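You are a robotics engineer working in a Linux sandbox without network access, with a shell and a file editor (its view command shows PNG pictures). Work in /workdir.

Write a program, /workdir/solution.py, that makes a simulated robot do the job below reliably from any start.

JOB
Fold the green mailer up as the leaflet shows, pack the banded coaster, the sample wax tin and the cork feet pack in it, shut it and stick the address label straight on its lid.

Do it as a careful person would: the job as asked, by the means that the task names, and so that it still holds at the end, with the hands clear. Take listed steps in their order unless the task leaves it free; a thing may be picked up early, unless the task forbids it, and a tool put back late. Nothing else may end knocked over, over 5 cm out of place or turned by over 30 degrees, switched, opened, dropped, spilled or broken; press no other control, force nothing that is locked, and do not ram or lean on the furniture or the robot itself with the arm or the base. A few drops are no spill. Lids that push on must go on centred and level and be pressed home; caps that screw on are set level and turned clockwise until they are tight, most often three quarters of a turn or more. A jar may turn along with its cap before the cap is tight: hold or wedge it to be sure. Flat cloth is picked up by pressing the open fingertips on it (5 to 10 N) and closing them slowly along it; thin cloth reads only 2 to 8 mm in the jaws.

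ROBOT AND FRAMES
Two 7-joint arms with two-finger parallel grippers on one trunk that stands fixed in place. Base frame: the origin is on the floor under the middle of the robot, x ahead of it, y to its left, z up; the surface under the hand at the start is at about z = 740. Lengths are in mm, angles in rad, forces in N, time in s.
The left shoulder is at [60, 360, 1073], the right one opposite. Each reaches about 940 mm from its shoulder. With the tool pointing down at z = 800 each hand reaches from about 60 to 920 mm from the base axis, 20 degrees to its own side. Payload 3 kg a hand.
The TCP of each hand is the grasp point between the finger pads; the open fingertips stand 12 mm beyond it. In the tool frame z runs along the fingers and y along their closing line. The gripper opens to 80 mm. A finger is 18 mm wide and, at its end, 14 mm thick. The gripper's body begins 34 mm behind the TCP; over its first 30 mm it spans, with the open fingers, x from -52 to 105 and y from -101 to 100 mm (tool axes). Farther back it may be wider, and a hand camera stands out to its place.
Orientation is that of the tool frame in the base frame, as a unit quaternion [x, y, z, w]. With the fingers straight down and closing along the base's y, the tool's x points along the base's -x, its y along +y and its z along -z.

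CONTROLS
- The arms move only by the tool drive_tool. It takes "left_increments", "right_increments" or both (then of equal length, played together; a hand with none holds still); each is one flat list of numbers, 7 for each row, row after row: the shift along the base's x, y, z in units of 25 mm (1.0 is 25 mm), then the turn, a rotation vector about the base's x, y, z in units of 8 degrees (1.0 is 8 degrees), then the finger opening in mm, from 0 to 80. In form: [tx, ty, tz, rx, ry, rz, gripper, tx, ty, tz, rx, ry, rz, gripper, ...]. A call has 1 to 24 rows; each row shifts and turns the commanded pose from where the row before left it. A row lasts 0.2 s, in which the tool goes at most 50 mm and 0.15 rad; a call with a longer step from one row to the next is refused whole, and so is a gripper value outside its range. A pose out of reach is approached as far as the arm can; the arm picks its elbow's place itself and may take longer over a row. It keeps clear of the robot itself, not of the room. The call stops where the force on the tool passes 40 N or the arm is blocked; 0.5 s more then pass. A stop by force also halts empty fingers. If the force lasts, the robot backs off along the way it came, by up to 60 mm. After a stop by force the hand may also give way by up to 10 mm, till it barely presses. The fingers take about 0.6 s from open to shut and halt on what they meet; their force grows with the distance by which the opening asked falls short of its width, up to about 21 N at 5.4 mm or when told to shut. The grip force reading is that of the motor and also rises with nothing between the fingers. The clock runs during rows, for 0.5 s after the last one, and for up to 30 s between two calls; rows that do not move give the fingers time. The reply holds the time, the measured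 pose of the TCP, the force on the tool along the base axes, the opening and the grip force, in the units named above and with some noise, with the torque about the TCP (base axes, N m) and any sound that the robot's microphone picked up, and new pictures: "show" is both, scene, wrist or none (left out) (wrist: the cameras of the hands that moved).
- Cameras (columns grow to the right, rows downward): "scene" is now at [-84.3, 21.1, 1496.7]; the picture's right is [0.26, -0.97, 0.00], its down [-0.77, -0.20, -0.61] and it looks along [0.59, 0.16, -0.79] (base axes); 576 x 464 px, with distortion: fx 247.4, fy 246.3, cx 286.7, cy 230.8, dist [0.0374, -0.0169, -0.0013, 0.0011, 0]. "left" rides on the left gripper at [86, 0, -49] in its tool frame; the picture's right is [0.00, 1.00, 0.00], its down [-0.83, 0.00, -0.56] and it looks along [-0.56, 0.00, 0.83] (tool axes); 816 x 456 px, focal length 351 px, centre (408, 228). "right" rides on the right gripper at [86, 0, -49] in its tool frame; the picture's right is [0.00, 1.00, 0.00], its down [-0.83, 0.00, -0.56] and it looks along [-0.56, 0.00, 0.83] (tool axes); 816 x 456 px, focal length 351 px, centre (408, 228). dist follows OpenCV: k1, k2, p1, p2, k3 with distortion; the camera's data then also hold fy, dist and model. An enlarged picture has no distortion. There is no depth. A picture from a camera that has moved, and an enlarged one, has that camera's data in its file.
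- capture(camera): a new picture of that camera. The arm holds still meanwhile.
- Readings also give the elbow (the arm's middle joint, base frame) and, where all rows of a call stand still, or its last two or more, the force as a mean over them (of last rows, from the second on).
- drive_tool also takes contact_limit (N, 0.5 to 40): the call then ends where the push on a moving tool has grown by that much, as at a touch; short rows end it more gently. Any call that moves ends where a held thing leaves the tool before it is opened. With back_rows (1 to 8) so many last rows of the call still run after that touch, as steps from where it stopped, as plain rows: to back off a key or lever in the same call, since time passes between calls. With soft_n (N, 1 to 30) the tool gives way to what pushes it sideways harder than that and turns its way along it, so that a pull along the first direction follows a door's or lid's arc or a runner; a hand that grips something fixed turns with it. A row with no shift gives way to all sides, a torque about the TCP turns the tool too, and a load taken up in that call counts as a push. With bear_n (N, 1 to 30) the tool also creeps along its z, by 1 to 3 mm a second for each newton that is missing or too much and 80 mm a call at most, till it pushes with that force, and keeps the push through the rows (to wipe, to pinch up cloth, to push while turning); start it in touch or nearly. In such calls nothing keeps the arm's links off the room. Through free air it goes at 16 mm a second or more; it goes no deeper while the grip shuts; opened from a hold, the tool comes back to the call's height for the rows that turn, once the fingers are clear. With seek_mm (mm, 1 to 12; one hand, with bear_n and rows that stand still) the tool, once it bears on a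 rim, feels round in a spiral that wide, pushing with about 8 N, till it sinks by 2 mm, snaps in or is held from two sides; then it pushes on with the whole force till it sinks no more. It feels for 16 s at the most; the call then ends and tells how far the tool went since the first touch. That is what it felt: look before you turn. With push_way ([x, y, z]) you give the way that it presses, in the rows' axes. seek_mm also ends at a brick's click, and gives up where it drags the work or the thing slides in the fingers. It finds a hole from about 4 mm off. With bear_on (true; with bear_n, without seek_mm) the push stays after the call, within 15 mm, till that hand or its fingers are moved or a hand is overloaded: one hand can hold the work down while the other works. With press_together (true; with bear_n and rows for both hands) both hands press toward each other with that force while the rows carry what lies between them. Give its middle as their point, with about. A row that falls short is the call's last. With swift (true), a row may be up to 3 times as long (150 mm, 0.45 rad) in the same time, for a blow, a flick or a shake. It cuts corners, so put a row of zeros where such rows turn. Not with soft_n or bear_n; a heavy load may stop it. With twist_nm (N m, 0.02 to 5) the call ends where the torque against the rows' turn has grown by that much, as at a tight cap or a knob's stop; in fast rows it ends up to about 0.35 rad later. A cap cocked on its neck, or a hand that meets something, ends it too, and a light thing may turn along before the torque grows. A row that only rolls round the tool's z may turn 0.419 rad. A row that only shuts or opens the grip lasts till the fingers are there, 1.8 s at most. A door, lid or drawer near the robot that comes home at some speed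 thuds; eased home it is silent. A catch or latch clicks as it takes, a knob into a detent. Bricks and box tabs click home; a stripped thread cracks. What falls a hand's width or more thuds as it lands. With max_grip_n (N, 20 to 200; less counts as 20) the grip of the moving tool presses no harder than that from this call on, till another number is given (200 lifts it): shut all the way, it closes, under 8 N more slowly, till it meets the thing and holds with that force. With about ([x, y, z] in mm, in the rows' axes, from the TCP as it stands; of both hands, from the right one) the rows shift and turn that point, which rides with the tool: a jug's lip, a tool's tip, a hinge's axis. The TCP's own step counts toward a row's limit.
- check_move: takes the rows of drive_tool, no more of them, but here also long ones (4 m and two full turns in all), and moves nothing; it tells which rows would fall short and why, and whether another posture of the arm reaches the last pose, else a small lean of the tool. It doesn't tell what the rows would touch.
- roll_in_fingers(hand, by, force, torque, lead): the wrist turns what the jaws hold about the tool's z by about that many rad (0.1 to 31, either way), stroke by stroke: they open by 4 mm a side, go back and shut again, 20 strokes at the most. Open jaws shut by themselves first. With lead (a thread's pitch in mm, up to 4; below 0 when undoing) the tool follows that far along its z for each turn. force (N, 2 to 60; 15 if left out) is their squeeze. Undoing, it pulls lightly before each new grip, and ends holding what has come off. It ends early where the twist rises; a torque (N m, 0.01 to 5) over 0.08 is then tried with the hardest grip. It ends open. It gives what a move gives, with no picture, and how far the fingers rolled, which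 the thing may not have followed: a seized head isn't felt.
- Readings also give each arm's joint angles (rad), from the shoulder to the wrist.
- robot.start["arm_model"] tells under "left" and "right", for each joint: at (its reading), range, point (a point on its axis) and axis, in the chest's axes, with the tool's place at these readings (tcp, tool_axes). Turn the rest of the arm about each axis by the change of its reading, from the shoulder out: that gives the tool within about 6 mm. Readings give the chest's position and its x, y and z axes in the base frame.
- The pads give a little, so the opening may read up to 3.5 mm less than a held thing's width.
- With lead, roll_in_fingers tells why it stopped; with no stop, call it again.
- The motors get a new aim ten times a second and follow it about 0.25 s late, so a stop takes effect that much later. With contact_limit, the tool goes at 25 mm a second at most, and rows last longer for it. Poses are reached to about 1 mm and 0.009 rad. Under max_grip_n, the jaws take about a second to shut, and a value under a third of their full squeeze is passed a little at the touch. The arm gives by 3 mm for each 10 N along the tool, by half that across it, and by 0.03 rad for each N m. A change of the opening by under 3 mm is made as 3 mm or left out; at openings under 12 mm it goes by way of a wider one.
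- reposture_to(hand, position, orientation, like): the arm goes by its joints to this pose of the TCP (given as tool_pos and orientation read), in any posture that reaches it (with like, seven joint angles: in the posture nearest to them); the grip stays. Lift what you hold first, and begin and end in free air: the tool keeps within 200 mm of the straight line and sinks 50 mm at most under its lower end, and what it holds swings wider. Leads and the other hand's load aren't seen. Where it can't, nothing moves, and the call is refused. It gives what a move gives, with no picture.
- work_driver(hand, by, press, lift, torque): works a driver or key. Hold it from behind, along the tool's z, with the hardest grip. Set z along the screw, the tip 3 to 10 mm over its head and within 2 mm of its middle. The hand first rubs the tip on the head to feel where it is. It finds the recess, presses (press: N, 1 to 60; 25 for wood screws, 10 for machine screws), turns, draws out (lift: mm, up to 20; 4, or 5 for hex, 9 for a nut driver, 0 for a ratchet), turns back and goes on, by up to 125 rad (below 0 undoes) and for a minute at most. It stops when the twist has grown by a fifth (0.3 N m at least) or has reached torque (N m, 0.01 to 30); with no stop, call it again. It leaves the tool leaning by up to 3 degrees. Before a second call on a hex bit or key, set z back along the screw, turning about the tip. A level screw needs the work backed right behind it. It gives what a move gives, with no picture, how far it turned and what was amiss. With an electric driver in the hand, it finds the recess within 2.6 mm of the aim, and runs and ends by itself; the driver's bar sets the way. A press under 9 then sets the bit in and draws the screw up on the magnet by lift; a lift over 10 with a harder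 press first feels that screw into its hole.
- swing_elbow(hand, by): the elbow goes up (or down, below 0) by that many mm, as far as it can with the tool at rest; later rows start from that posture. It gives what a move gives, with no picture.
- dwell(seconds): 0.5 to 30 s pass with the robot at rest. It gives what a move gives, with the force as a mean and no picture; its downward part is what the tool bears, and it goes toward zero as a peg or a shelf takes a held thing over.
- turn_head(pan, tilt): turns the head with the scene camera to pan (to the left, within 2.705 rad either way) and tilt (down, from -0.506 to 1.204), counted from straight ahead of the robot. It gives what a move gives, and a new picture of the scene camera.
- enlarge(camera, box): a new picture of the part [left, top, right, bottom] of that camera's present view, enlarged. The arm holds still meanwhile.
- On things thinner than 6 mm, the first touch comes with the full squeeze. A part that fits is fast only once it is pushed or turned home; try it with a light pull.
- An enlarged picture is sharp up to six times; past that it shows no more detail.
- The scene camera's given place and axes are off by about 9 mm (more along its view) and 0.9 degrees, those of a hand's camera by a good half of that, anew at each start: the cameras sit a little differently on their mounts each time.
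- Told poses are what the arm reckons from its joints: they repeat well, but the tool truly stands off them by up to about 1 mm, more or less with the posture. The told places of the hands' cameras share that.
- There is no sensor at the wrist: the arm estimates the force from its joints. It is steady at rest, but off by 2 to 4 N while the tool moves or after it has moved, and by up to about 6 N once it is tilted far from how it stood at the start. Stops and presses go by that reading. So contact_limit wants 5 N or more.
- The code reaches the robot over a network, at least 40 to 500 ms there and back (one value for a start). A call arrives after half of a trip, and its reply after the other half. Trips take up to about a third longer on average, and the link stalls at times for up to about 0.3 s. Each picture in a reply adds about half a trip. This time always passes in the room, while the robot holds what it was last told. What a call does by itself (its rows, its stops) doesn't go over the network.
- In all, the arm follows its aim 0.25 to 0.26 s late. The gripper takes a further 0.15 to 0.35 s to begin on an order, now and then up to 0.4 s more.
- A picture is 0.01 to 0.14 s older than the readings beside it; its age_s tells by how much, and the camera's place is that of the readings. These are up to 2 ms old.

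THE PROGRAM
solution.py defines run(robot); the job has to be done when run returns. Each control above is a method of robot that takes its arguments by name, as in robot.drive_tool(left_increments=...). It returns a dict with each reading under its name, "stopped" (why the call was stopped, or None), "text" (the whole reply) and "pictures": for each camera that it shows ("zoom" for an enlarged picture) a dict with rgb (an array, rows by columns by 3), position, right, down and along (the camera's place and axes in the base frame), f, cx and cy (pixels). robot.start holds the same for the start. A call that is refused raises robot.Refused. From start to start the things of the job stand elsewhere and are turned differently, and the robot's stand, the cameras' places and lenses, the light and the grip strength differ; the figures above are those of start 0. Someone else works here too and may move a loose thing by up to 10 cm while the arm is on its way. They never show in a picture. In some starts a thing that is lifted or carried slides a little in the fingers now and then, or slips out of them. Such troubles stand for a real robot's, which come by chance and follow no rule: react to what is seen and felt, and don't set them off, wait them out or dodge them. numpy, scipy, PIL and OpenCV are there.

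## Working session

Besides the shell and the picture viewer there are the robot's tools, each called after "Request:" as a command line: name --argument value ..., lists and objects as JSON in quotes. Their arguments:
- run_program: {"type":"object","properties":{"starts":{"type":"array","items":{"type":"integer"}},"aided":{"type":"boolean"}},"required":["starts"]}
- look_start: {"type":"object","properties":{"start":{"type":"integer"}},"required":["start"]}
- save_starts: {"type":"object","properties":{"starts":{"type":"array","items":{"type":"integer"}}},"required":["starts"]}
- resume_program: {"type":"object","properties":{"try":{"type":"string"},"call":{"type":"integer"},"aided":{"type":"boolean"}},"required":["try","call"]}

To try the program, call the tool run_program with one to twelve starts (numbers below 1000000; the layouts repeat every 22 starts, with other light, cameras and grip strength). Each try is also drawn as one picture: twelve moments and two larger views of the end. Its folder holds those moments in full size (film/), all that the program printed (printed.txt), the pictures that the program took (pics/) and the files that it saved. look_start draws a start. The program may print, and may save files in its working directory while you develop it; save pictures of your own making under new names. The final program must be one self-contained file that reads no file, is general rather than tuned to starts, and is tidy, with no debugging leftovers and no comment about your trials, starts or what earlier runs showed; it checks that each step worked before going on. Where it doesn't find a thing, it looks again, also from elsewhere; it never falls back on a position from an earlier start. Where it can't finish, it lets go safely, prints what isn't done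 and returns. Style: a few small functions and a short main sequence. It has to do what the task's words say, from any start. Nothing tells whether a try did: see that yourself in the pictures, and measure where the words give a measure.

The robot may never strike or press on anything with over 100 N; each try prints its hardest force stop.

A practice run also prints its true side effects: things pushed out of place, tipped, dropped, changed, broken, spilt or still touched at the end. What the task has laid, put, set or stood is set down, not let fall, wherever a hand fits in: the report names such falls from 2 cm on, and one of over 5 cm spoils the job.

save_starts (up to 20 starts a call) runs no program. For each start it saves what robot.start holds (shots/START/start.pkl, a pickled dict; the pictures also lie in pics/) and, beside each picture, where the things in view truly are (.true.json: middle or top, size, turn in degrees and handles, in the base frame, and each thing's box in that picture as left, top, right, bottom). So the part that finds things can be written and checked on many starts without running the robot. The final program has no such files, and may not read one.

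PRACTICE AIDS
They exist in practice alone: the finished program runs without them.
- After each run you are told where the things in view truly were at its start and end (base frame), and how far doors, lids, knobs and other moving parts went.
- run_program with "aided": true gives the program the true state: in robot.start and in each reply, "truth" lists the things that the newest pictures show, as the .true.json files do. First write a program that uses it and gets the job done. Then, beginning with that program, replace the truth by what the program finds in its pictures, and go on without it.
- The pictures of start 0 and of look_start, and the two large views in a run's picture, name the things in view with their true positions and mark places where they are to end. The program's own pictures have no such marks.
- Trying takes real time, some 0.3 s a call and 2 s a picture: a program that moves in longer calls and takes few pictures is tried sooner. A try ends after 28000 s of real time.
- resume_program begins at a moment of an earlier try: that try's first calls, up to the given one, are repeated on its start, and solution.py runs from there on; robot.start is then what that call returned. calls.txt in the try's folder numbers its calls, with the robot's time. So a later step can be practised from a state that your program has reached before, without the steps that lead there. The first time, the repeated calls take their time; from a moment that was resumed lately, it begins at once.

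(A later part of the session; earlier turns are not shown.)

```bash
cd /workdir; cat src/c_steps.py
```

```text
# ---------------------------------------------------------------- front and back wall

BACK_CREASE = vec(0, 63.8, 1.45)
LID_CREASE = vec(0, 63.8, 69.35)


def edge_pose(box, tilt, push, dip=87, height=0.8, opening=70):
    """The near fingertip against the blank's front edge, with the base tilted about its back crease."""
    edge = BACK_CREASE - (194 - push) * along(tilt) + (45, 0, height)
    return box.tip(edge + opening / 2 * along(dip - 90), along(dip), OUT, opening)


def wall_pose(box, tilt, dip, height=0, opening=0, reach=50):
    """The grip on the front wall, with the base tilted about its back crease."""
    crease = BACK_CREASE - 127.6 * along(tilt) + (45, 0, height)
    return box.pose(crease - reach * along(dip), along(dip), OUT, opening)


def pin_pose(box, u, v, height=0):
    """The left hand's shut fingers on the blank, leaning out of the way."""
    return box.tip((u, v, 9 + height), rot(UP, 45) @ along(120), (1, -1, 0), 0)


def pin(rig, box, u, v):
    rig.go(LEFT, [pin_pose(box, u, v, 30)], 25)
    rig.go(LEFT, [pin_pose(box, u, v)], 10)
    rig.press(LEFT, 27, STILL * 4, bear_on=True)


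def unpin(rig, shift):
    with suppress(Snag):
        rig.press(LEFT, 8, STILL * 3)
    position, _ = rig.aim[LEFT] = rig.pose(LEFT)
    rig.go(LEFT, [(position + (0, 0, 30), None, None), (position + shift, None, None)])


def feel_edge(rig, box, dip, height, give):
    """Push on till the edge springs the finger open by so much; gives how far that took."""
    for push in np.arange(1, 17, 1.2):
        rig.go(box.side, [edge_pose(box, 0, push, dip, height)], 3)
        if rig.width(box.side) > 70 + give:
            break
    return push


def lever_edge(rig, box):
    """Lever the front edge up by friction, so that it stays a little off the table."""
    side, start = RIGHT, edge_pose(box, 0, -7)
    rig.go(side, [raised(start, 20), raised(start, 5)], 15)
    rig.go(side, [start], 3)
    rig.press(side, 6, STILL * 3)
    rig.aim[side] = raised(start, -1)[:2]
    push = feel_edge(rig, box, 87, 0.8, 1.45)
    rig.go(side, [edge_pose(box, tilt, push + 1) for tilt in (1.5, 5, 11, 18, 26, 34)] + STILL * 2, 10)
    rig.go(side, [edge_pose(box, 30, push - 6), edge_pose(box, 28, -25)], 11)
    rig.aim[side] = rig.pose(side)


def scoop_edge(rig, box):
    """Lever the raised edge up again, slip the finger under it and grip; tells if that worked."""
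    side = box.side
    rig.go(side, [edge_pose(box, 0, -16, 72, 25)], 20)
    rig.go(side, [edge_pose(box, 0, -14, 72, 4)], 8)
    push = feel_edge(rig, box, 72, 4, 0.5)
    arc = (5, 0.5, 72), (12, 1.5, 70), (20, 3, 64), (28, 5, 58), (36, 8, 56), (42, 12, 56)
    rig.go(side, [edge_pose(box, tilt, push + more, dip, 4) for tilt, more, dip in arc], 8)
    rig.go(side, [edge_pose(box, 42, push + 12, 56, 4, 40), wall_pose(box, 47, 58, opening=40, reach=57)], 5)
    if not has_card(rig, side):
        rig.go(side, [fingers(70), edge_pose(box, 40, -25)], 20)
    return rig.holding[side]


def has_card(rig, side):
    rig.go(side, [fingers(0)])
    rig.holding[side] = 1.2 < rig.width(side) < 8
    return rig.holding[side]


def grip_card(rig, side):
    if not has_card(rig, side):
        raise Snag('the %s hand has missed the card' % HAND[side])


def shift_mailer(rig, eyes, side, needs):
    """Slide the mailer, which this hand holds, to the place that best meets the needs."""
    start, goal = eyes.box, best_place(eyes.table, eyes.box, eyes.angles, needs)
    position, tool = rig.aim[side]
    rig.go(side, [(origin + turn @ start.local(position), turn @ start.turn.T @ tool, None) for origin, turn in
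                  between((start.origin, start.turn), (goal.origin, goal.turn), 20, 0.05)] + STILL, 25)
    eyes.box = goal
    return goal


def lift_front(rig, box, tilt, dip):
    """Get a deep grip on the front wall while the left hand pins the blank down."""
    pin(rig, box, 0, 105)
    if dip > 35:
        way = [wall_pose(box, tilt, dip, opening=50, reach=reach) for reach in (130, 55)]
        rig.go(RIGHT, [(position, wall_pose(box, 0, max(60, dip))[1], 50) for position, _, _ in way], 20)
        grip_card(rig, RIGHT)
    else:
        tilt = 47
        for _ in range(5):
            lever_edge(rig, box)
            if scoop_edge(rig, box):
                break
        else:
            raise Snag('the front edge would not lift')
    rig.go(RIGHT, [wall_pose(box, share * tilt, 60, reach=57) for share in (0.64, 0.32, 0.04)], 11)
    rig.go(RIGHT, [fingers(16), wall_pose(box, 0, 60, opening=16)], 5)
    grip_card(rig, RIGHT)
    unpin(rig, (0, 0, 50))


def roll_over(rig, box):
    """Swing the base over the pinned back wall and back again."""
    pin(rig, box, -60, 200)
    rig.go(RIGHT, [wall_pose(box, *point) for point in ((15, 60), (30, 60), (45, 60), (60, 64), (75, 72), (90, 80))], 11)
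    rig.press(RIGHT, 12, [wall_pose(box, 102, 84), wall_pose(box, 104, 108)], 8, bear_on=True)
    unpin(rig, (0, 150, 150))
    rig.press(RIGHT, 10, [wall_pose(box, *point) for point in ((114, 109), (126, 110), (135, 111))], 6)
    rig.press(RIGHT, 10, STILL * 20)
    rig.aim[RIGHT] = rig.pose(RIGHT)
    back = (122, 108), (105, 100), (90, 85), (75, 78), (55, 80), (35, 85), (15, 90), (0, 90)
    rig.go(RIGHT, [wall_pose(box, tilt, dip, 4 if tilt > 20 else 11) for tilt, dip in back], 11)


def overbend_front(rig, box):
    rig.press(RIGHT, 6)
    rig.press(RIGHT, 6, [wall_pose(box, 0, 121, 4)] + STILL * 18, 8)
    rig.go(RIGHT, [wall_pose(box, 0, 100, 4), wall_pose(box, 0, 72, 4), fingers(56)] + STILL, 15)
    rig.aim[RIGHT] = rig.pose(RIGHT)
    rig.go(RIGHT, [wall_pose(box, 0, 72, opening=56, reach=150)], 15)


def raise_back(rig, eyes):
    box, tilt = eyes.box, eyes.seen['base', 0]
    rig.enter(LEFT, [pin_pose(box, 0, 105, 30), pin_pose(box, -60, 160)])
    rig.enter(RIGHT, [edge_pose(box, 0, -7, height=150), edge_pose(box, 0, -7, height=20), wall_pose(box, 0, 60),
                      wall_pose(box, 90, 90)])
    eyes.recheck()
    lift_front(rig, box, tilt, tilt + eyes.seen['front', 0])
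    eyes.angles['front', 0] = 60
    roll_over(rig, shift_mailer(rig, eyes, RIGHT, ROLLING))
    rig.park(LEFT)


def raise_walls(rig, eyes):
    eyes.chart(('coaster', 'tin', 'cork'))
    if eyes.seen['back', 0] < 30:
        raise_back(rig, eyes)
    else:
        hold_front(rig, eyes, RIGHT, 65, 45)
        rig.go(RIGHT, [wall_pose(eyes.box, 0, 90, 11)], 11)
    eyes.angles.update({('front', 0): 90, ('back', 0): 62})
    overbend_front(rig, shift_mailer(rig, eyes, RIGHT, WALLING))
    rig.park(RIGHT)
    eyes.locate(front=62, back=62)
    eyes.demand(front=45, back=45)


# ---------------------------------------------------------------- side walls

WALL = dict(front_ear=90, back_ear=90, outer=90, top=90, inner=90)


def hold_pose(box, angle, opening=0, height=0, u=64):
    """The grip on the front wall, which stands at this angle."""
    return box.pose((u, -63.8, 1.45) - (50 + height) * along(angle), along(angle), OUT, opening)


def hold_front(rig, eyes, side, angle, u=64):
    way = [hold_pose(eyes.box.on(side), angle, 50, height, u) for height in (70, 0)]
    rig.enter(side, way)
    eyes.recheck()
    rig.go(side, way[1:], 20)
    grip_card(rig, side)


def free_front(rig, box, angle, u=64):
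    rig.go(box.side, [fingers(opening) for opening in (7, 12, 18, 26, 36)])
    rig.go(box.side, [hold_pose(box, angle, 36, 90, u)], 20)


def ear_pose(box, end, wall, angle, reach, outward, backward, turn, height=0):
    """The shut fingers behind an ear of the back (end 1) or front (end -1) wall."""
    up, inward = vec(0, end * cos(wall), sin(wall)), vec(0, -end * sin(wall), cos(wall))
    ear = vec(cos(angle), 0, 0) + inward * sin(angle)
    behind = vec(sin(angle), 0, 0) - inward * cos(angle)
    z = -unit(vec(np.tan(np.radians(outward)), np.tan(np.radians(backward)), 1))
    point = (99.8, end * 63.8, 1.45) + (39 - 3 * end) * up + reach * ear + (14.5 + end / 2) * behind
    return box.tip(point - height * z, z, (cos(turn), -sin(turn), 0), 0)


def crease_ear(rig, side, way, back):
    rig.go(side, way, 12)
    rig.wait(4)
    rig.go(side, back, 20)


def crease_ears(rig, box):
    """Overbend both ears of this side, so that they stay about square."""
    def front(angle, reach=45, height=0):
        return ear_pose(box, -1, 88, angle, reach, 20, 0, 30, height)

    def back(angle, reach=44, outward=20, backward=-10, turn=70, wall=72, height=0):
        return ear_pose(box, 1, wall, angle, reach, outward, backward, turn, height)

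    side, behind = box.side, back(-25, 52, 27, -15, 0, 66)
    fore = [front(-12, 38)] + [front(angle) for angle in (15, 40, 65, 90, 115, 135, 149)]
    around = [box.pose((195, 10, 130), lean(27), OUT, 0)]
    around += [(behind[0] + box.axes @ shift, *behind[1:]) for shift in ((42, 0, 50), (38, 0, 0), (20, 0, 0))]
    aft = [back(0, 52, 27, -15, 0), back(30, 52, 27, -15, 10), back(60, 50, 22, -12, 35), back(90, 48, 20, -10, 55),
           back(120, turn=60), back(145), back(160), back(174)]
    rig.enter(side, [front(-12, 38, 100)] + fore + around + aft)
    crease_ear(rig, side, fore, [front(120), front(90), front(65), front(65, height=70)])
    rig.go(side, around[:3])
    crease_ear(rig, side, around[3:] + aft, [back(150), back(130, 42), back(115, 42, height=25), back(100, height=80)])


def inner_pose(box, u, z, outward, opening):
    """The inner fingertip at (u, z); it keeps to the front of a flap that points at the leaflet."""
    shy = np.interp(u, (130, 210), (0, 27)) * np.interp(box.yaw, (-75, -65), (0, box.side == RIGHT))
    point = vec(u, -5 - shy, z) + (opening / 2 + 7) * lean(outward - 90)
    return box.tip(point, lean(outward), FRONT, opening)


def flap_pose(box, angle, outward, under=14, into=1.5):
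    """The shut fingers under the free edge of the side flap, which is raised by this angle."""
    flap = lean(-90 - angle)
    edge = (103.2, 0, 1.45) + 139 * flap + 1.45 * lean(-angle)
    point = edge + under * (lean(outward) if angle + outward < 90 else -flap) + (7 - into) * lean(outward - 90)
    return inner_pose(box, point[0], point[2], outward, 0)


def roll_poses_side(box):
    """The inner finger leads the inner wall over the ears and down."""
    arc = (25, 20, 40), (50, 20, 70), (75, 20, 70), (95, 15, 66), (115, 8, 58), (130, 0, 52)
    return [inner_pose(box, 100 - 48 * sin(angle) + 5 * cos(angle), 72 + 48 * cos(angle) + 5 * sin(angle), *hand)
            for angle, *hand in arc]


def straddle_pose(box, opening, z, outward=0):
    """The fingers on both faces of the double wall."""
    return box.tip((104.7 - max(opening, 9.5) / 2, 0, z), lean(outward), FRONT, opening)


def tip_up(rig, box, angle, pivot, front):
    rig.go(-box.side, [hold_pose(box.tipped(angle * k / 3, pivot).on(-box.side), front) for k in (1, 2, 3)], 10)
    return box.tipped(angle, pivot)


def lift_flap(rig, box, tilt, pivot, front):
    """Get under the flap of the tipped box and raise it while the holder sets the box down."""
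    side, tipped = box.side, box.tipped(tilt, pivot)
    stages = [(box.tipped(tilt * share, pivot), angle, outward + tilt * share) for share, angle, outward in
              ((1, 0, 12), (1, 12, 15), (0.75, 28, 15), (0.4, 46, 15), (0, 65, 15), (0, 76, 15), (0, 84, 15), (0, 91, 15))]
    poses = [flap_pose(frame, angle, outward, 16, 3) for frame, angle, outward in stages]
    beside = [flap_pose(tipped, 0, tilt + 8, -70, -10), flap_pose(tipped, 0, tilt + 8, 24, -12)]
    rig.enter(side, beside + poses + roll_poses_side(box))
    rig.go(side, beside[1:], 20)
    for (frame, _, _), pose in zip(stages, poses):
        rig.together({side: [pose], -side: [hold_pose(frame.on(-side), front)]}, 8)


def roll_wall(rig, box):
    side, rig.clicks = box.side, 0
    rig.go(side, roll_poses_side(box), 10)
    rig.go(side, [straddle_pose(box, opening, max(29, opening - 4)) for opening in range(48, 19, -4)], 5)


def lock_wall(rig, box):
    """Pinch the double wall, rock it till its tabs find their slots, and press it home."""
    side = box.side
    rig.go(side, [straddle_pose(box, 14, 29, -3), straddle_pose(box, 7.5, 29, 2), straddle_pose(box, 7.5, 29, 8)],
           5, turn=0.04)
    for _ in range(3):
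        rig.go(side, [straddle_pose(box, 7.5, 29, outward) for outward in (-6, 8, 0)], turn=0.06)
        rig.press(side, 29, STILL * 14)
        rig.press(side, 29, [fingers(14)] + STILL * 10)
        position, tool = rig.aim[side] = rig.pose(side)
        rig.go(side, [(position + (0, 0, 9), None, None)])
        if rig.clicks >= 2:
            return
    raise Snag('the tabs did not click home')


def leave_wall(rig, box):
    rig.go(box.side, [fingers(26)] + STILL + [box.tip((99, 0, 110), DOWN, FRONT, 26)], 15)
    rig.park(box.side)


def ear_grip_pose(box, wall, opening=0, away=0):
    """The grip on the back ear, with the back wall at this angle."""
    point = (99.8, 63.8, 1.45) - 46 * along(180 - wall) - 44 * along(90 - wall)
    return box.pose(point - away * along(165 - wall), along(165 - wall), FRONT, opening)


def span_pose(box, shift=0, height=0, tilt=16, opening=80):
    """One fingertip on the top edge of the back ear, the other against the front wall."""
    skew = rot(UP, -10)
    point = (103, 20 + shift, 58.5 + height) - (opening / 2 + 14) * skew @ along(-tilt)
    return box.tip(point, skew @ along(90 - tilt), skew @ OUT, opening)


def stand_walls(rig, eyes, side):
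    """Bring front and back wall upright by their ears, and leave the other hand holding them so."""
    box = eyes.box.on(side)
    way = [ear_grip_pose(box, wall) for wall in (62, 72, 82, 91)]
    rig.enter(side, [ear_grip_pose(box, 62, 30, 70)] + way)
    eyes.recheck()
    rig.go(side, [ear_grip_pose(box, 62, 30)], 15)
    grip_card(rig, side)
    rig.press(side, 6, way[1:], 8)
    rig.press(side, 22, bear_on=True)
    rig.enter(-side, [span_pose(box.on(-side), -30, 70), span_pose(box.on(-side))])
    other = eyes.locate(-side, back=90, outer=8).on(-side)
    rig.go(-side, [span_pose(other, -30, 22)], 10)
    rig.go(-side, [span_pose(other, -12, 20), span_pose(other, -2, 12), span_pose(other, 0, 3)], 6)
    rig.press(-side, 22)
    rig.press(-side, 22, [span_pose(other, 0, 3, 0, 76)] + STILL * 4, 2, bear_on=True)
    rig.go(side, [fingers(22)] + STILL + [ear_grip_pose(box, 91, 22, 50), box.tip((170, -20, 170), lean(8), FRONT, 0)], 20)


def prepare_side(rig, eyes, side, flap):
    """Crease the ears of this side, and its flap too if asked, while the other hand tips the box."""
    hold_front(rig, eyes, -side, 78)
    box = eyes.locate(front=78).on(side)
    crease_ears(rig, tip_up(rig, box, 22, -104.7 if flap else -172, 88))
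    if flap:
        lift_flap(rig, box, 22, -104.7, 88)
        rig.wait(3)
        rig.go(side, [inner_pose(box, u, z, 15, 0) for u, z in ((135, 120), (180, 105), (215, 160))], 20)
    else:
        rig.rise(side)
        rig.go(-side, [hold_pose(box.on(-side), 88)], 10)
    rig.go(-side, [hold_pose(box.on(-side), 78)], 10)
    free_front(rig, box.on(-side), 78)
< truncated lines 339-393 >
... camera sees the thing, and the pose that takes it."""
    tool = place.turn @ rot(UP, grip.turn) @ grip.tool
    return [(place.origin + (grip.height + 70) * tool[:, 2] / tool[2, 2], tool, grip.opening),
            (place.at((0, 0, grip.height + 20 * abs(tool[2, 1]))), tool, grip.opening)]


def best_grip(rig, eyes, name, place, view):
    """The grip that has room around it and suits the left arm."""
    (height, turns), options = GRIPS[name], []
    tilts = (0, 0), (12, 0), (24, 0), (0, 7), (12, 7), (12, 12), (22, 12)
    for (turn, width, opening), (pitch, roll), camera in product(turns, tilts, (-1, 1)):
        turned = place.moved((0, 0, 0), turn)
        aside = np.sign(turned.local(rig.arms[LEFT].points[1])[0])
        tool = rot(FRONT, -aside * roll) @ axes(DOWN, vec(0, camera, 0)) @ rot(FRONT, pitch)
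        grip = Grip(height, turn, width, opening, pitch, tool)
        look, take = grip_poses(place, grip)
        cost = 0.2 * pitch + 0.6 * roll + width / 4 + (take[1][0, 0] > 0) - 20 * view.bareness(turned, width)
        options.append((cost + max(eyes.crowding(look), eyes.crowding(take)), grip))
    least, best = np.inf, None
    for cost, grip in sorted(options, key=lambda option: option[0]):
        if cost + 7 > least:
            break
        look, take = grip_poses(place, grip)
        cost += rig.cost(LEFT, [raised(look, 80), look, take])
        if cost < least:
            least, best = cost, grip
    if not best or eyes.crowding(grip_poses(place, best)[1]) > 22:
        raise Snag('the %s is out of reach' % name)
    return best


def pick(rig, eyes, name):
    """Take a thing with the left hand; gives the grip."""
    place, view = eyes.find(name)
    grip = best_grip(rig, eyes, name, place, view)
    rig.enter(LEFT, grip_poses(place, grip))
    pose = grip_poses(eyes.refine(name, place), grip)[1]
    rig.go(LEFT, [raised(pose, 50), raised(pose, 30)], 20)
    rig.go(LEFT, [pose], 5, contact_limit=12)
    rig.go(LEFT, [fingers(0)])
    if not grip.width - 5 < rig.width(LEFT) < grip.width + 3:
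        raise Snag('the %s is not in the fingers' % name)
    rig.holding[LEFT], rig.source = True, raised(pose, 0, 0)
    rig.lifted.add(name)
    rig.go(LEFT, [raised(pose, 25, 0)], 10)
    rig.go(LEFT, [raised(pose, 180, 0)], 25)
    return grip


def over_mailer(rig, eyes, poses, height):
    """Bring what the left hand holds to the first of poses(box), wherever the mailer is by then."""
    for _ in range(3):
        rig.enter(LEFT, poses(eyes.box), height)
        if eyes.stayed():
            break
    return eyes.box


def set_down(rig, pose):
    """Lower the load to the pose, or till it touches."""
    if rig.width(LEFT) < 6:
        raise Snag('the load has slipped out of the fingers')
    rig.go(LEFT, [raised(pose, 20)], 10, contact_limit=12)
    rig.feel(LEFT, [pose])


def put_coaster(rig, eyes, grip):
    """Stand it on the floor, leaning, and let it down on one finger."""
    foot = vec(47, 5, 2.9)

    def held(box, angle, height=0):
        point = foot + 87 * lean(90 + angle) + 6 * lean(180 + angle) + (0, 0, height)
        position, tool, _ = box.pose(point, lean(angle - 90), FRONT)
        return position, tool @ rot(FRONT, grip.pitch), 0

    def propped(box):
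        stages = (42, 18, 16), (36, 10, 16), (30, 4, 16), (24, 0, 15), (18, 0, 7)
        return [box.tip(foot + 95 * lean(90 + angle) + depth * lean(-outward) + 40 * lean(-90 - outward),
                        lean(-outward), FRONT, 80) for angle, outward, depth in stages]

    box = over_mailer(rig, eyes, lambda box: [held(box, 80, 150), held(box, 66)] + propped(box), CLEAR + 60)
    lower = propped(box)
    away = lower[-1][0] - 10 * box.axes[:, 0], *lower[-1][1:]
    rig.go(LEFT, [held(box, 74, 85)], 15)
    set_down(rig, held(box, 66))
    rig.go(LEFT, [fingers(opening) for opening in (18, 26, 34, 42, 50, 58, 66, 74, 80)])
    rig.go(LEFT, lower + [away], 3)
    rig.go(LEFT, [raised(away, 150)], 20)


def put_flat(rig, eyes, grip):
    """The tin goes on the coaster, the cork feet beside it or, if held by their ends, in front of the tin."""
    point, outward, pitch = {44: ((25, 8, 15), -6, 7), 36: ((-58, 0, 7), 12, 0), 70: ((25, -35, 19), -6, 3)}[grip.width]
    opening = min(80, grip.width + 10)

    def held(box, height, opening=0):
        z, gap = lean(outward), 2 + grip.width / 2 * sin(abs(outward)) + 25 * sin(abs(grip.pitch - pitch))
        position, tool, _ = box.pose(point + vec(0, 0, height + gap) - 17 * z, z, FRONT)
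        return position, tool @ rot(FRONT, pitch), opening

    box = over_mailer(rig, eyes, lambda box: [held(box, 130), held(box, 0)], CLEAR + 25)
    rig.go(LEFT, [held(box, 70)], 20)
    set_down(rig, held(box, 0))
    rig.go(LEFT, [fingers(opening)] + STILL + [held(box, 150, opening)], 20)


def is_packed(rig, eyes, name):
    """Look into the mailer, from a second place if need be."""
    poses = [eyes.box.pose(point, DOWN, FRONT, 80) for point in ((0, 0, 190), (-30, 0, 150))]
    if np.linalg.norm(rig.pose(LEFT)[0] - poses[0][0]) > 150:
        rig.enter(LEFT, poses)
    for pose in poses:
        rig.go(LEFT, [pose] + STILL)
        eyes.locate()
        packed = eyes.lies_inside('lying coaster' if name == 'coaster' else name)
        if packed:
            break
    rig.park(LEFT)
    return packed


def pack(rig, eyes, name, put):
    if name not in rig.lifted or not is_packed(rig, eyes, name):
        put(rig, eyes, pick(rig, eyes, name))
        if not is_packed(rig, eyes, name):
            raise Snag('the %s is not in the mailer' % name)


# ---------------------------------------------------------------- the lid

def wing_pose(box, angle, reach, opening, away=0):
    """From the side: the front fingertip behind the lid's wing, which is folded by this angle."""
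    point = vec(92.2 + reach * cos(angle) + 1.5 * sin(angle) + 4.5, 63.8 - reach * sin(angle) + 1.5 * cos(angle), 125)
    point[1] += opening / 2 + 14 * np.clip((105 - angle) / 30, 0, 1)
    return box.tip(point - away * lean(60), lean(60), (1, 0, -1), opening)


def crease_wing(rig, box):
    """Sweep the wing round against the lid and pinch it there, so that it stays square."""
    sweep = [wing_pose(box, *point) for point in
             ((-27, 46, 20), (0, 40, 20), (25, 40, 20), (50, 40, 40), (75, 38, 60), (100, 36, 70), (120, 34, 70))]
    pinch = [wing_pose(box, angle, -21 / cos(angle), 3 - 21 * sin(angle) / cos(angle)) for angle in (130, 140, 150)]
    rig.enter(box.side, sweep)
    rig.go(box.side, sweep[1:], 10)
    rig.go(box.side, pinch[:2] + [raised(pinch[2], 0, 12)] + STILL * 3, 6)
    rig.wait(4)
    rig.go(box.side, [sweep[-1], wing_pose(box, 90, 36, 70), wing_pose(box, 90, 36, 70, 60)], 15)


def tuck_pose(box, lid, tuck, opening=0, away=0):
    """The grip on the tuck flap; lid is the lid's angle over the shut box."""
    point = LID_CREASE + (58, 0, 0) - 124.4 * along(lid) - (35 + away) * along(lid - tuck)
    return box.pose(point, along(lid - tuck), OUT, opening)


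def crease_tuck(rig, box):
    bend = [tuck_pose(box, 90 + 2.5 * k, 17.5 * k) for k in range(1, 7)]
    rig.enter(box.side, [tuck_pose(box, 90, 0, 40, 100), tuck_pose(box, 90, 0, 40)] + bend)
    rig.go(box.side, [tuck_pose(box, 90, 0, 40)], 20)
    grip_card(rig, box.side)
    rig.go(box.side, bend, 12)
    rig.wait(2)
    rig.go(box.side, [tuck_pose(box, 98, 75), tuck_pose(box, 90, 55), fingers(50)] + STILL
           + [tuck_pose(box, 90, 55, 50, 90)], 20)


def vee_pose(box, lid, tuck, dip, depth, slack=0):
    """The crease between lid and tuck flap wedged this deep between the fingertips."""
    rear, fore = dip - lid, lid - tuck + 180 - dip
    back, front = (depth * sin(rear) + 1.45) / cos(rear) + slack, (depth * sin(fore) + 1.45) / cos(fore)
    point = LID_CREASE - 124.4 * along(lid) + depth * along(dip) + (back - front) / 2 * along(dip - 90)
    return box.tip(point, along(dip), OUT, min(80, back + front))


def swing_lid(rig, eyes, start):
    """Fold the tuck flap under and keep it so while the lid swings down from this angle."""
    box = eyes.box

    def over(shift, height, dip):
        point = LID_CREASE - (124.4 + height) * along(start) + shift * along(start - 90) + 37 * along(dip - 90)
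        return box.tip(point, along(dip), OUT, 60)

    near = [over(-40, 55, start), over(-42, 20, start), over(-45, 0, start + 8)]
    swing = [vee_pose(box, start, 104, start + 20, 20, 6), vee_pose(box, start - 2, 114, start + 23, 27)]
    swing += [vee_pose(box, lid, 123, lid + 25, 31) for lid in np.linspace(start - 4, 21, 8)]
    rig.enter(RIGHT, near + swing)
    eyes.recheck()
    rig.go(RIGHT, near, 12)
    rig.go(RIGHT, swing, 8)
    rig.go(RIGHT, [push_pose(box, 21, 62, swing[-1][2]), push_pose(box, 19, 76, 50), push_pose(box, 17)], 5)


def push_pose(box, lid, dip=90, opening=60):
    """The rear fingertip on the lid."""
    point = LID_CREASE - 90 * along(lid) + 1.5 * along(lid - 90) - opening / 2 * along(dip - 90)
    return box.tip(point, along(dip), OUT, opening)


def shut(rig, eyes):
    if eyes.seen['lid', 0] < 60:
        swing_lid(rig, eyes, min(90, 90 - eyes.seen['lid', 0]))
    else:
        rig.enter(RIGHT, [push_pose(eyes.box, 30), push_pose(eyes.box, 0)])
    rig.go(RIGHT, [push_pose(eyes.box, 1)], 4)
    rig.press(RIGHT, 12)
    gap = rig.pose(RIGHT)[0][2] - push_pose(eyes.box, 0)[0][2]
    rig.go(RIGHT, [push_pose(eyes.box, 30)], 6)
    rig.park(RIGHT)
    eyes.locate(lid=91, tuck=89)
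    eyes.demand(lid=86, tuck=80)
    if gap > 0:
        raise Snag('the lid does not go home')


def crease_lid(rig, eyes, side, tuck):
    """Crease this side's wing, and the tuck flap too if asked, while the other hand holds the box."""
    if not tuck:
        eyes.chart()
    u = 52 if tuck else 75
    hold_front(rig, eyes, -side, 90, u)
    if not tuck:
        eyes.locate()
        shift_mailer(rig, eyes, -side, CREASING)
    box = eyes.locate().on(side)
    crease_wing(rig, box)
    if tuck:
        crease_tuck(rig, box)
    rig.park(side)
    if tuck:
        box = shift_mailer(rig, eyes, -side, SHUTTING)
    rig.go(-side, [fingers(36)] + STILL)
    rig.go(-side, [box.on(-side).tip((u, v, z), DOWN, OUT) for v, z in ((-64, 73), (-124, 78))], 20)
    rig.park(-side)
    eyes.locate(side, wing=91, tuck=56 * tuck)
    eyes.demand(side, wing=84, tuck=35 if tuck else -20)


# ---------------------------------------------------------------- the label

def pinch_pose(frame, point, dip, opening, away=0):
    """From the left front, with the jaws closing on the faces of a sheet that dips along v."""
    skew = rot(along(dip - 90), -30)
    return frame.tip(point - away * skew @ along(dip), skew @ along(dip), skew @ OUT, opening)


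def take_label(rig, eyes):
    """Pinch the end that stands out of the feeder and peel it off."""
    place, _ = eyes.find('label')

    def pinch(opening, away=0, height=0):
        return pinch_pose(place, vec(0, -45 + min(8, height / 6), 80 + height), 38, opening, away)

    rig.enter(LEFT, [pinch(36, 40), pinch(36)])
    rig.go(LEFT, [pinch(36)], 10)
    rig.go(LEFT, [fingers(0)] + STILL)
    rig.go(LEFT, [pinch(0, 0, 15), pinch(0, 0, 50)], 6)
    rig.go(LEFT, [pinch(0, 0, 150)], 15)


def label_pose(box, slope, height=0, opening=0, back=0):
    """The label's far end at the back of the lid, and its near end in the fingers."""
    chord = 102 - max(0, 46 - slope) ** 2 / 400
    return pinch_pose(box, (0, 57 - back, 69 + height) - chord * along(slope), 52, opening)


def lay_label(rig, box):
    """Touch the far end down, lay the rest toward the front and let go while the other hand holds it."""
    rig.go(LEFT, [label_pose(box, 59, 10)], 20)
    rig.go(LEFT, [label_pose(box, slope) for slope in (59, 54, 46, 36, 26, 18, 13)], 5)
    rig.enter(RIGHT, [box.tip((15, 40, 79), (-0.6, -0.3, -1), OUT, 0)])
    rig.press(RIGHT, 6, bear_on=True)
    rig.go(LEFT, [label_pose(box, 13, 0, 6), label_pose(box, 13, 5, 16)] + STILL + [label_pose(box, 13, 5, 16, 35)], 3)
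    rig.park(LEFT)
    rig.park(RIGHT)


def stick_label(rig, eyes):
    if not eyes.label_on_lid():
        take_label(rig, eyes)
        lay_label(rig, over_mailer(rig, eyes, lambda box: [label_pose(box, 59, 50), label_pose(box, 12)], CLEAR))
    if not eyes.label_on_lid():
        raise Snag('the label is not on the lid')


def smooth_label(rig, eyes):
    def dab(v, height):
        return eyes.box.tip((0, v, 68 + height), DOWN, FRONT, 24)

    rig.enter(RIGHT, [dab(48, 10), dab(-48, 10)])
    for v in np.linspace(48, -48, 6):
        rig.go(RIGHT, [dab(v, 10), dab(v, 6)], 10)
        rig.press(RIGHT, 8)
        rig.aim[RIGHT] = rig.pose(RIGHT)
        rig.go(RIGHT, [dab(v, 14)], 10)
    rig.park(RIGHT)
    offset = eyes.label_on_lid()
    if not offset or abs(offset[1]) > 12 or abs(offset[2]) > 8:
        raise Snag('the label does not lie straight on the lid')


STEPS = [
    ('find the blank', survey),
    ('raise the front and the back wall', raise_walls),
    ('fold the left ears in', prepare_side, LEFT, False),
    ('fold the right ears in', prepare_side, RIGHT, True),
    ('roll the right wall over', first_wall, RIGHT),
    ('roll the left wall over', second_wall, LEFT),
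    ('pack the coaster', pack, 'coaster', put_coaster),
    ('pack the tin', pack, 'tin', put_flat),
    ('pack the cork feet', pack, 'cork', put_flat),
    ('fold the left wing in', crease_lid, LEFT, False),
    ('fold the right wing and the tuck flap in', crease_lid, RIGHT, True),
    ('shut the lid', shut),
    ('stick the label on', stick_label),
    ('press the label down', smooth_label)]


def let_go(rig):
    """Put back what is carried, open both hands, draw them back along the fingers and park them."""
    if rig.source and rig.holding[LEFT] and rig.width(LEFT) > 6:
        rig.enter(LEFT, [raised(rig.source, 40)])
        rig.feel(LEFT, [rig.source])
    rig.source = None
    for side in HAND:
        position, tool = rig.aim[side] = rig.pose(side)
        if position[2] < CLEAR - 50:
            opening = min(80, rig.width(side) + 14)
            rig.go(side, [fingers(opening)] + STILL + [(position - 60 * tool[:, 2], None, None)], 15)
            rig.rise(side)
    for side in HAND:
        rig.park(side)


def attempt(rig, eyes, step, details):
    """Do a step; if it goes wrong, let go, look again and begin it anew."""
    for again in range(4):
        try:
            if again:
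                let_go(rig)
                if step is not survey:
                    eyes.locate()
            step(rig, eyes, *details)
            return True
        except (Snag, rig.robot.Refused) as snag:
            print('Trouble:', snag)
    return False


def run(robot):
    rig = Rig(robot)
    let_go(rig)
    eyes = Eyes(rig)
    for number, (_, step, *details) in enumerate(STEPS):
        if not attempt(rig, eyes, step, details):
            let_go(rig)
            print('Not done:', '; '.join(task for task, *_ in STEPS[number:]))
            return
```

```bash
cd /workdir; sed -n 335,398p src/c_steps.py; cat src/b_eyes.py
```

```text
        rig.rise(side)
        rig.go(-side, [hold_pose(box.on(-side), 88)], 10)
    rig.go(-side, [hold_pose(box.on(-side), 78)], 10)
    free_front(rig, box.on(-side), 78)
    rig.park(side)
    rig.park(-side)
    eyes.locate(side, front=65, front_ear=87, back_ear=87, outer=42 * flap)
    eyes.demand(side, front_ear=65, back_ear=65, outer=28 if flap else -20)


def first_wall(rig, eyes, side):
    stand_walls(rig, eyes, side)
    box = eyes.locate(front=88, back=92).on(side)
    eyes.demand(front=78, back=80)
    rest = min(50, eyes.angles['outer', side] - 2)
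    beside = [flap_pose(box, rest, 8, -60, -16), flap_pose(box, rest, 8, 14, -14)]
    way = [flap_pose(box, angle, min(15, angle / 4.5)) for angle in (rest, rest / 2 + 30, 60, 70, 77, 84, 90)]
    rig.enter(side, beside + way + roll_poses_side(box), TABLE + 180)
    rig.go(side, beside[1:], 20)
    rig.go(side, way, 10)
    rig.press(-side, 10, bear_on=True)
    box = eyes.locate(side, outer=88).on(side)
    eyes.demand(side, outer=80)
    roll_wall(rig, box)
    rig.aim[-side] = rig.pose(-side)
    rig.go(-side, [span_pose(box.on(-side), -6, 15), span_pose(box.on(-side), -20, 70)], 8)
    lock_wall(rig, box)
    leave_wall(rig, box)
    rig.park(-side)
    eyes.locate(side, front=87, back=88, **WALL)


def second_wall(rig, eyes, side):
    hold_front(rig, eyes, -side, 87)
    box = eyes.locate().on(side)
    tip_up(rig, box, 26, -104.7, 87)
    lift_flap(rig, box, 26, -104.7, 87)
    box = eyes.locate(side, outer=90).on(side)
    roll_wall(rig, box)
    free_front(rig, box.on(-side), 87)
    lock_wall(rig, box)
    rig.park(-side)
    eyes.box = Frame.flat(*box.origin[:2], -90)
    rig.go(side, [straddle_pose(box, 8, 31)] + STILL + [straddle_pose(eyes.box.on(side), 8, 31)], 8)
    leave_wall(rig, eyes.box.on(side))
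    eyes.locate(side, front=89, back=89, **WALL)


# ---------------------------------------------------------------- packing

# How high above its foot a thing is gripped, and for each turn of the jaws its width and their opening.
GRIPS = {'coaster': (91, [(0, 12, 48)]),
         'tin': (17, [(turn, 44, 62) for turn in range(-60, 91, 30)]),
         'cork': (17, [(0, 36, 56), (90, 70, 80)])}
Grip = namedtuple('Grip', 'height turn width opening pitch tool')


def grip_poses(place, grip):
    """A pose from which the hand's camera sees the thing, and the pose that takes it."""
    tool = place.turn @ rot(UP, grip.turn) @ grip.tool
    return [(place.origin + (grip.height + 70) * tool[:, 2] / tool[2, 2], tool, grip.opening),
            (place.at((0, 0, grip.height + 20 * abs(tool[2, 1]))), tool, grip.opening)]


class Eyes:
    """Keeps track of the mailer and finds the loose things."""

    def __init__(self, rig):
        self.rig, self.robot = rig, rig.robot
        self.errors = {camera: np.zeros(6) for camera in ('scene', 'left', 'right')}
        self.wide = View(self.robot.turn_head(pan=0.05, tilt=0.92)['pictures']['scene'], 'scene', self.errors)
        self.box, self.angles, self.seen, self.table = None, dict.fromkeys(PANELS, 0), {}, None

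    def overview(self, middle, radius):
        """An enlarged picture of the scene camera."""
        ring = self.wide.project(middle + disc(radius)[0])
        window = np.clip([ring.min(0), ring.max(0)], 0, self.wide.level.shape[::-1])
        reply = self.robot.enlarge(camera='scene', box=window.astype(int).ravel().tolist())
        return View(reply['pictures']['zoom'], 'scene', self.errors)

    def closeup(self, side):
        return View(self.robot.capture(camera=HAND[side])['pictures'][HAND[side]], HAND[side], self.errors)

    def seek(self, view, place, reach, swing):
        """The mailer's rough place, and how well it matches."""
        shape = mailer_faces(Frame(np.zeros(3), np.eye(3)), self.angles)
        return search(view, view.green, [(1, shape)], place, range(-swing, swing + 1, 5), reach, 340, 5, 60)

    def calibrate(self, views):
        """Find the cameras' errors on the flat blank, from a scene picture and some of the hands."""
        told = self.box
        box = fit_mailer(views[1:], self.seek(views[1], told, 50, 0)[0], self.angles)[0]
        true, seen = views[0].local(box.origin), views[0].local(told.origin)
        right, down = np.degrees(true[:2] / true[2] - seen[:2] / seen[2])
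        self.errors['scene'] = vec(0, 0, 0, -down, right, 0)
        self.box = fit_mailer(views, box, self.angles, calibrate=True)[0]

    def sweep(self, view, box, keys):
        """The crease angles, of which these are tried far and wide."""
        angles = dict(self.angles)
        for key in keys:
            options = [{**angles, key: angles[key] + change} for change in sorted(range(-48, 49, 6), key=abs)]
            misfits = [view.misfit(mailer_faces(box, option)) for option in options]
            angles = next(option for option, misfit in zip(options, misfits) if misfit < min(misfits) + 60)
        return angles

    def locate(self, side=RIGHT, **angles):
        """Measure the mailer anew; the angles are those expected of the creases that were worked."""
        angles = {part(name, side): angle for name, angle in angles.items()}
        self.angles.update(angles)
        views = [self.overview(self.box.at((0, 70, 30)), 330)]
        views += [self.closeup(hand) for hand in HAND if self.rig.pose(hand)[0][2] < 1000]
        fits, guess = [], (self.box, self.angles)
        for stage in range(4):
            fit = fit_mailer(views, *guess, angles)
            fits.append((views[0].misfit(mailer_faces(*fit)), fit))
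            misfit, (box, fitted) = min(fits, key=lambda item: item[0])
            if misfit < 250 or stage == 3:
                break
            if stage == 1:
                guess = self.seek(views[0], self.seek(views[0], box, 130, 30)[0], 30, 5)[0], self.angles
            else:
                keys = [key for key in PANELS if stage or key in angles or self.angles[key]]
                guess = box, self.sweep(views[0], box, keys)
        self.box, self.seen = box, fitted
        self.angles.update({key: fitted[key] for key in angles if angles[key] not in (0, 90)})
        if misfit > 2500:
            raise Snag('the mailer does not look as it should')
        return box

    def demand(self, side=RIGHT, **least):
        for name, angle in least.items():
            if self.seen[part(name, side)] < angle:
                raise Snag('the %s is not folded far enough' % name.replace('_', ' '))

    def stayed(self):
        """Whether the mailer is still where it was."""
        before, corners = self.box, vec((-100, -64, 0), (100, 64, 0))
        return np.linalg.norm(self.locate().at(corners) - before.at(corners), axis=1).max() < 6

    def recheck(self):
        if not self.stayed():
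            raise Snag('the mailer has moved')

    def find(self, name):
        """Search the table for a loose thing with the scene camera, then with a hand's; gives place and picture."""
        look = LOOKS[name]
        areas = [Frame.flat(540, y, -90) for y in (330, 0, -330)]
        for close, area in product((False, True), areas[::-1] if name == 'label' else areas):
            if close:
                side = LEFT if area.origin[1] >= 0 else RIGHT
                self.rig.enter(side, [area.pose((0, -20, 340), DOWN, FRONT)])
                view = self.closeup(side)
                self.rig.park(side)
            else:
                view = self.overview(area.at((0, 0, look.height)), 380)
            place, score = spot(view, look, area, 380)
            if score > look.least:
                return place, view
        raise Snag('the %s was not found' % name)

    def refine(self, name, place):
        """The thing's place as the left hand sees it from nearby."""
        look = LOOKS[name]
        found, score = spot(self.closeup(LEFT), look._replace(swing=min(18, look.swing)), place, 20)
        if score < look.least + 0.08:
            raise Snag('the %s is not where it was' % name)
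        return found

    def lies_inside(self, name):
        """Whether the left hand sees the thing on the mailer's floor or on the coaster."""
        look, view = LOOKS[name], self.closeup(LEFT)
        for level in (3, 15):
            found, score = spot(view, look, self.box.moved((0, 0, level)), 75)
            if score > look.least - 0.08 and (abs(self.box.local(found.origin)[:2]) < (85, 50)).all():
                return True
        return False

    def label_on_lid(self):
        """The label's u, v and turn, if it lies on the lid."""
        box, look = self.locate(), LOOKS['label']._replace(height=68, swing=27)
        found, score = spot(self.overview(box.at((0, 0, 68)), 160), look, box, 40)
        return (*box.local(found.origin)[:2], found.yaw - box.yaw) if score > look.least - 0.1 else None

    def measure_table(self, view):
        """Its edges, and the leaflet on it, from a scene picture of the flat blank."""
        pixels, (x, y, _) = view.project(GRID), self.box.origin
        top = tidied(view.sample(view.wood | view.green, pixels), (3, 3), (5, 5))[:, abs(GRID[0, :, 1] - y - 80) < 200]
        xs = GRID[:, :1, 0]
        front = np.clip(np.median((xs * (top == 0) * (xs < x - 100)).max(0)), x - 200, x - 130)
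        back = np.clip(np.median((xs * top).max(0)), x + 300, x + 480)
        tall = tidied(view.sample(view.white, pixels), (15, 15), (1, 41)) * (xs > x)
        self.table = Table(front, back, np.ones(tall.shape), clearance(1 - tall))

    def chart(self, names=()):
        """Map how far each spot of the table is from these loose things and from all that is not table."""
        view = self.overview(self.box.at((0, 70, 0)), 520)
        if not self.table:
            self.measure_table(view)
        pixels = view.project(GRID)
        free = tidied(view.sample(view.wood | view.green, pixels), (3, 3), (1, 1))
        hidden = view.sample(view.silhouette(mailer_faces(self.box, self.angles)), pixels)
        hidden = cv2.dilate(hidden, np.ones((5, 5))) > 0
        free[hidden] = self.table.room[hidden] > 0
        free[GRID[..., 0] < self.table.front + 15] = 1
        for name in names:
            spots, corners = self.find(name)[0].local(GRID), LOOKS[name].layers[0][1][0]
            free[(abs(spots) < abs(corners).max(0))[..., :2].all(2)] = 0
        self.table = self.table._replace(room=clearance(free))

    def crowding(self, pose):
        """How much too near a hand that comes down to this pose gets to the wall and to the mailer."""
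        hand, card = pose[0] + HULL @ pose[1].T, mailer_outline(self.box, self.angles, 10)
        gaps = np.linalg.norm(card[:, None, :2] - hand[:, :2], axis=2)[card[:, 2:] > hand[:, 2] - 8]
        return max(0, hand[:, 0].max() - self.table.back + 4) + 25 - gaps.min(initial=25)


def survey(rig, eyes):
    """Find the flat blank, and look at it with both hands to learn how the cameras truly sit."""
    for error in eyes.errors.values():
        error[:] = 0
    middle = Frame.flat(480, 40, -90)
    views = [eyes.overview(middle.at((0, 90, 0)), 460)]
    box, score = eyes.seek(views[0], middle, 220, 45)
    if score < 0.55:
        raise Snag('the blank was not found')
    eyes.box = box = fit_mailer(views, box, eyes.angles)[0]
    for side in HAND:
        poses = [box.on(side).pose(point, DOWN, camera, 80) for point, camera in
                 (((150, -20, 200), FRONT), ((-50, -20, 200), FRONT), ((70, 130, 190), OUT), ((80, -40, 120), OUT))]
        rig.enter(side, poses)
        for pose in poses:
            rig.go(side, [pose] + STILL)
            views.append(eyes.closeup(side))
        rig.park(side)
    eyes.recheck()
    eyes.calibrate(views)
```

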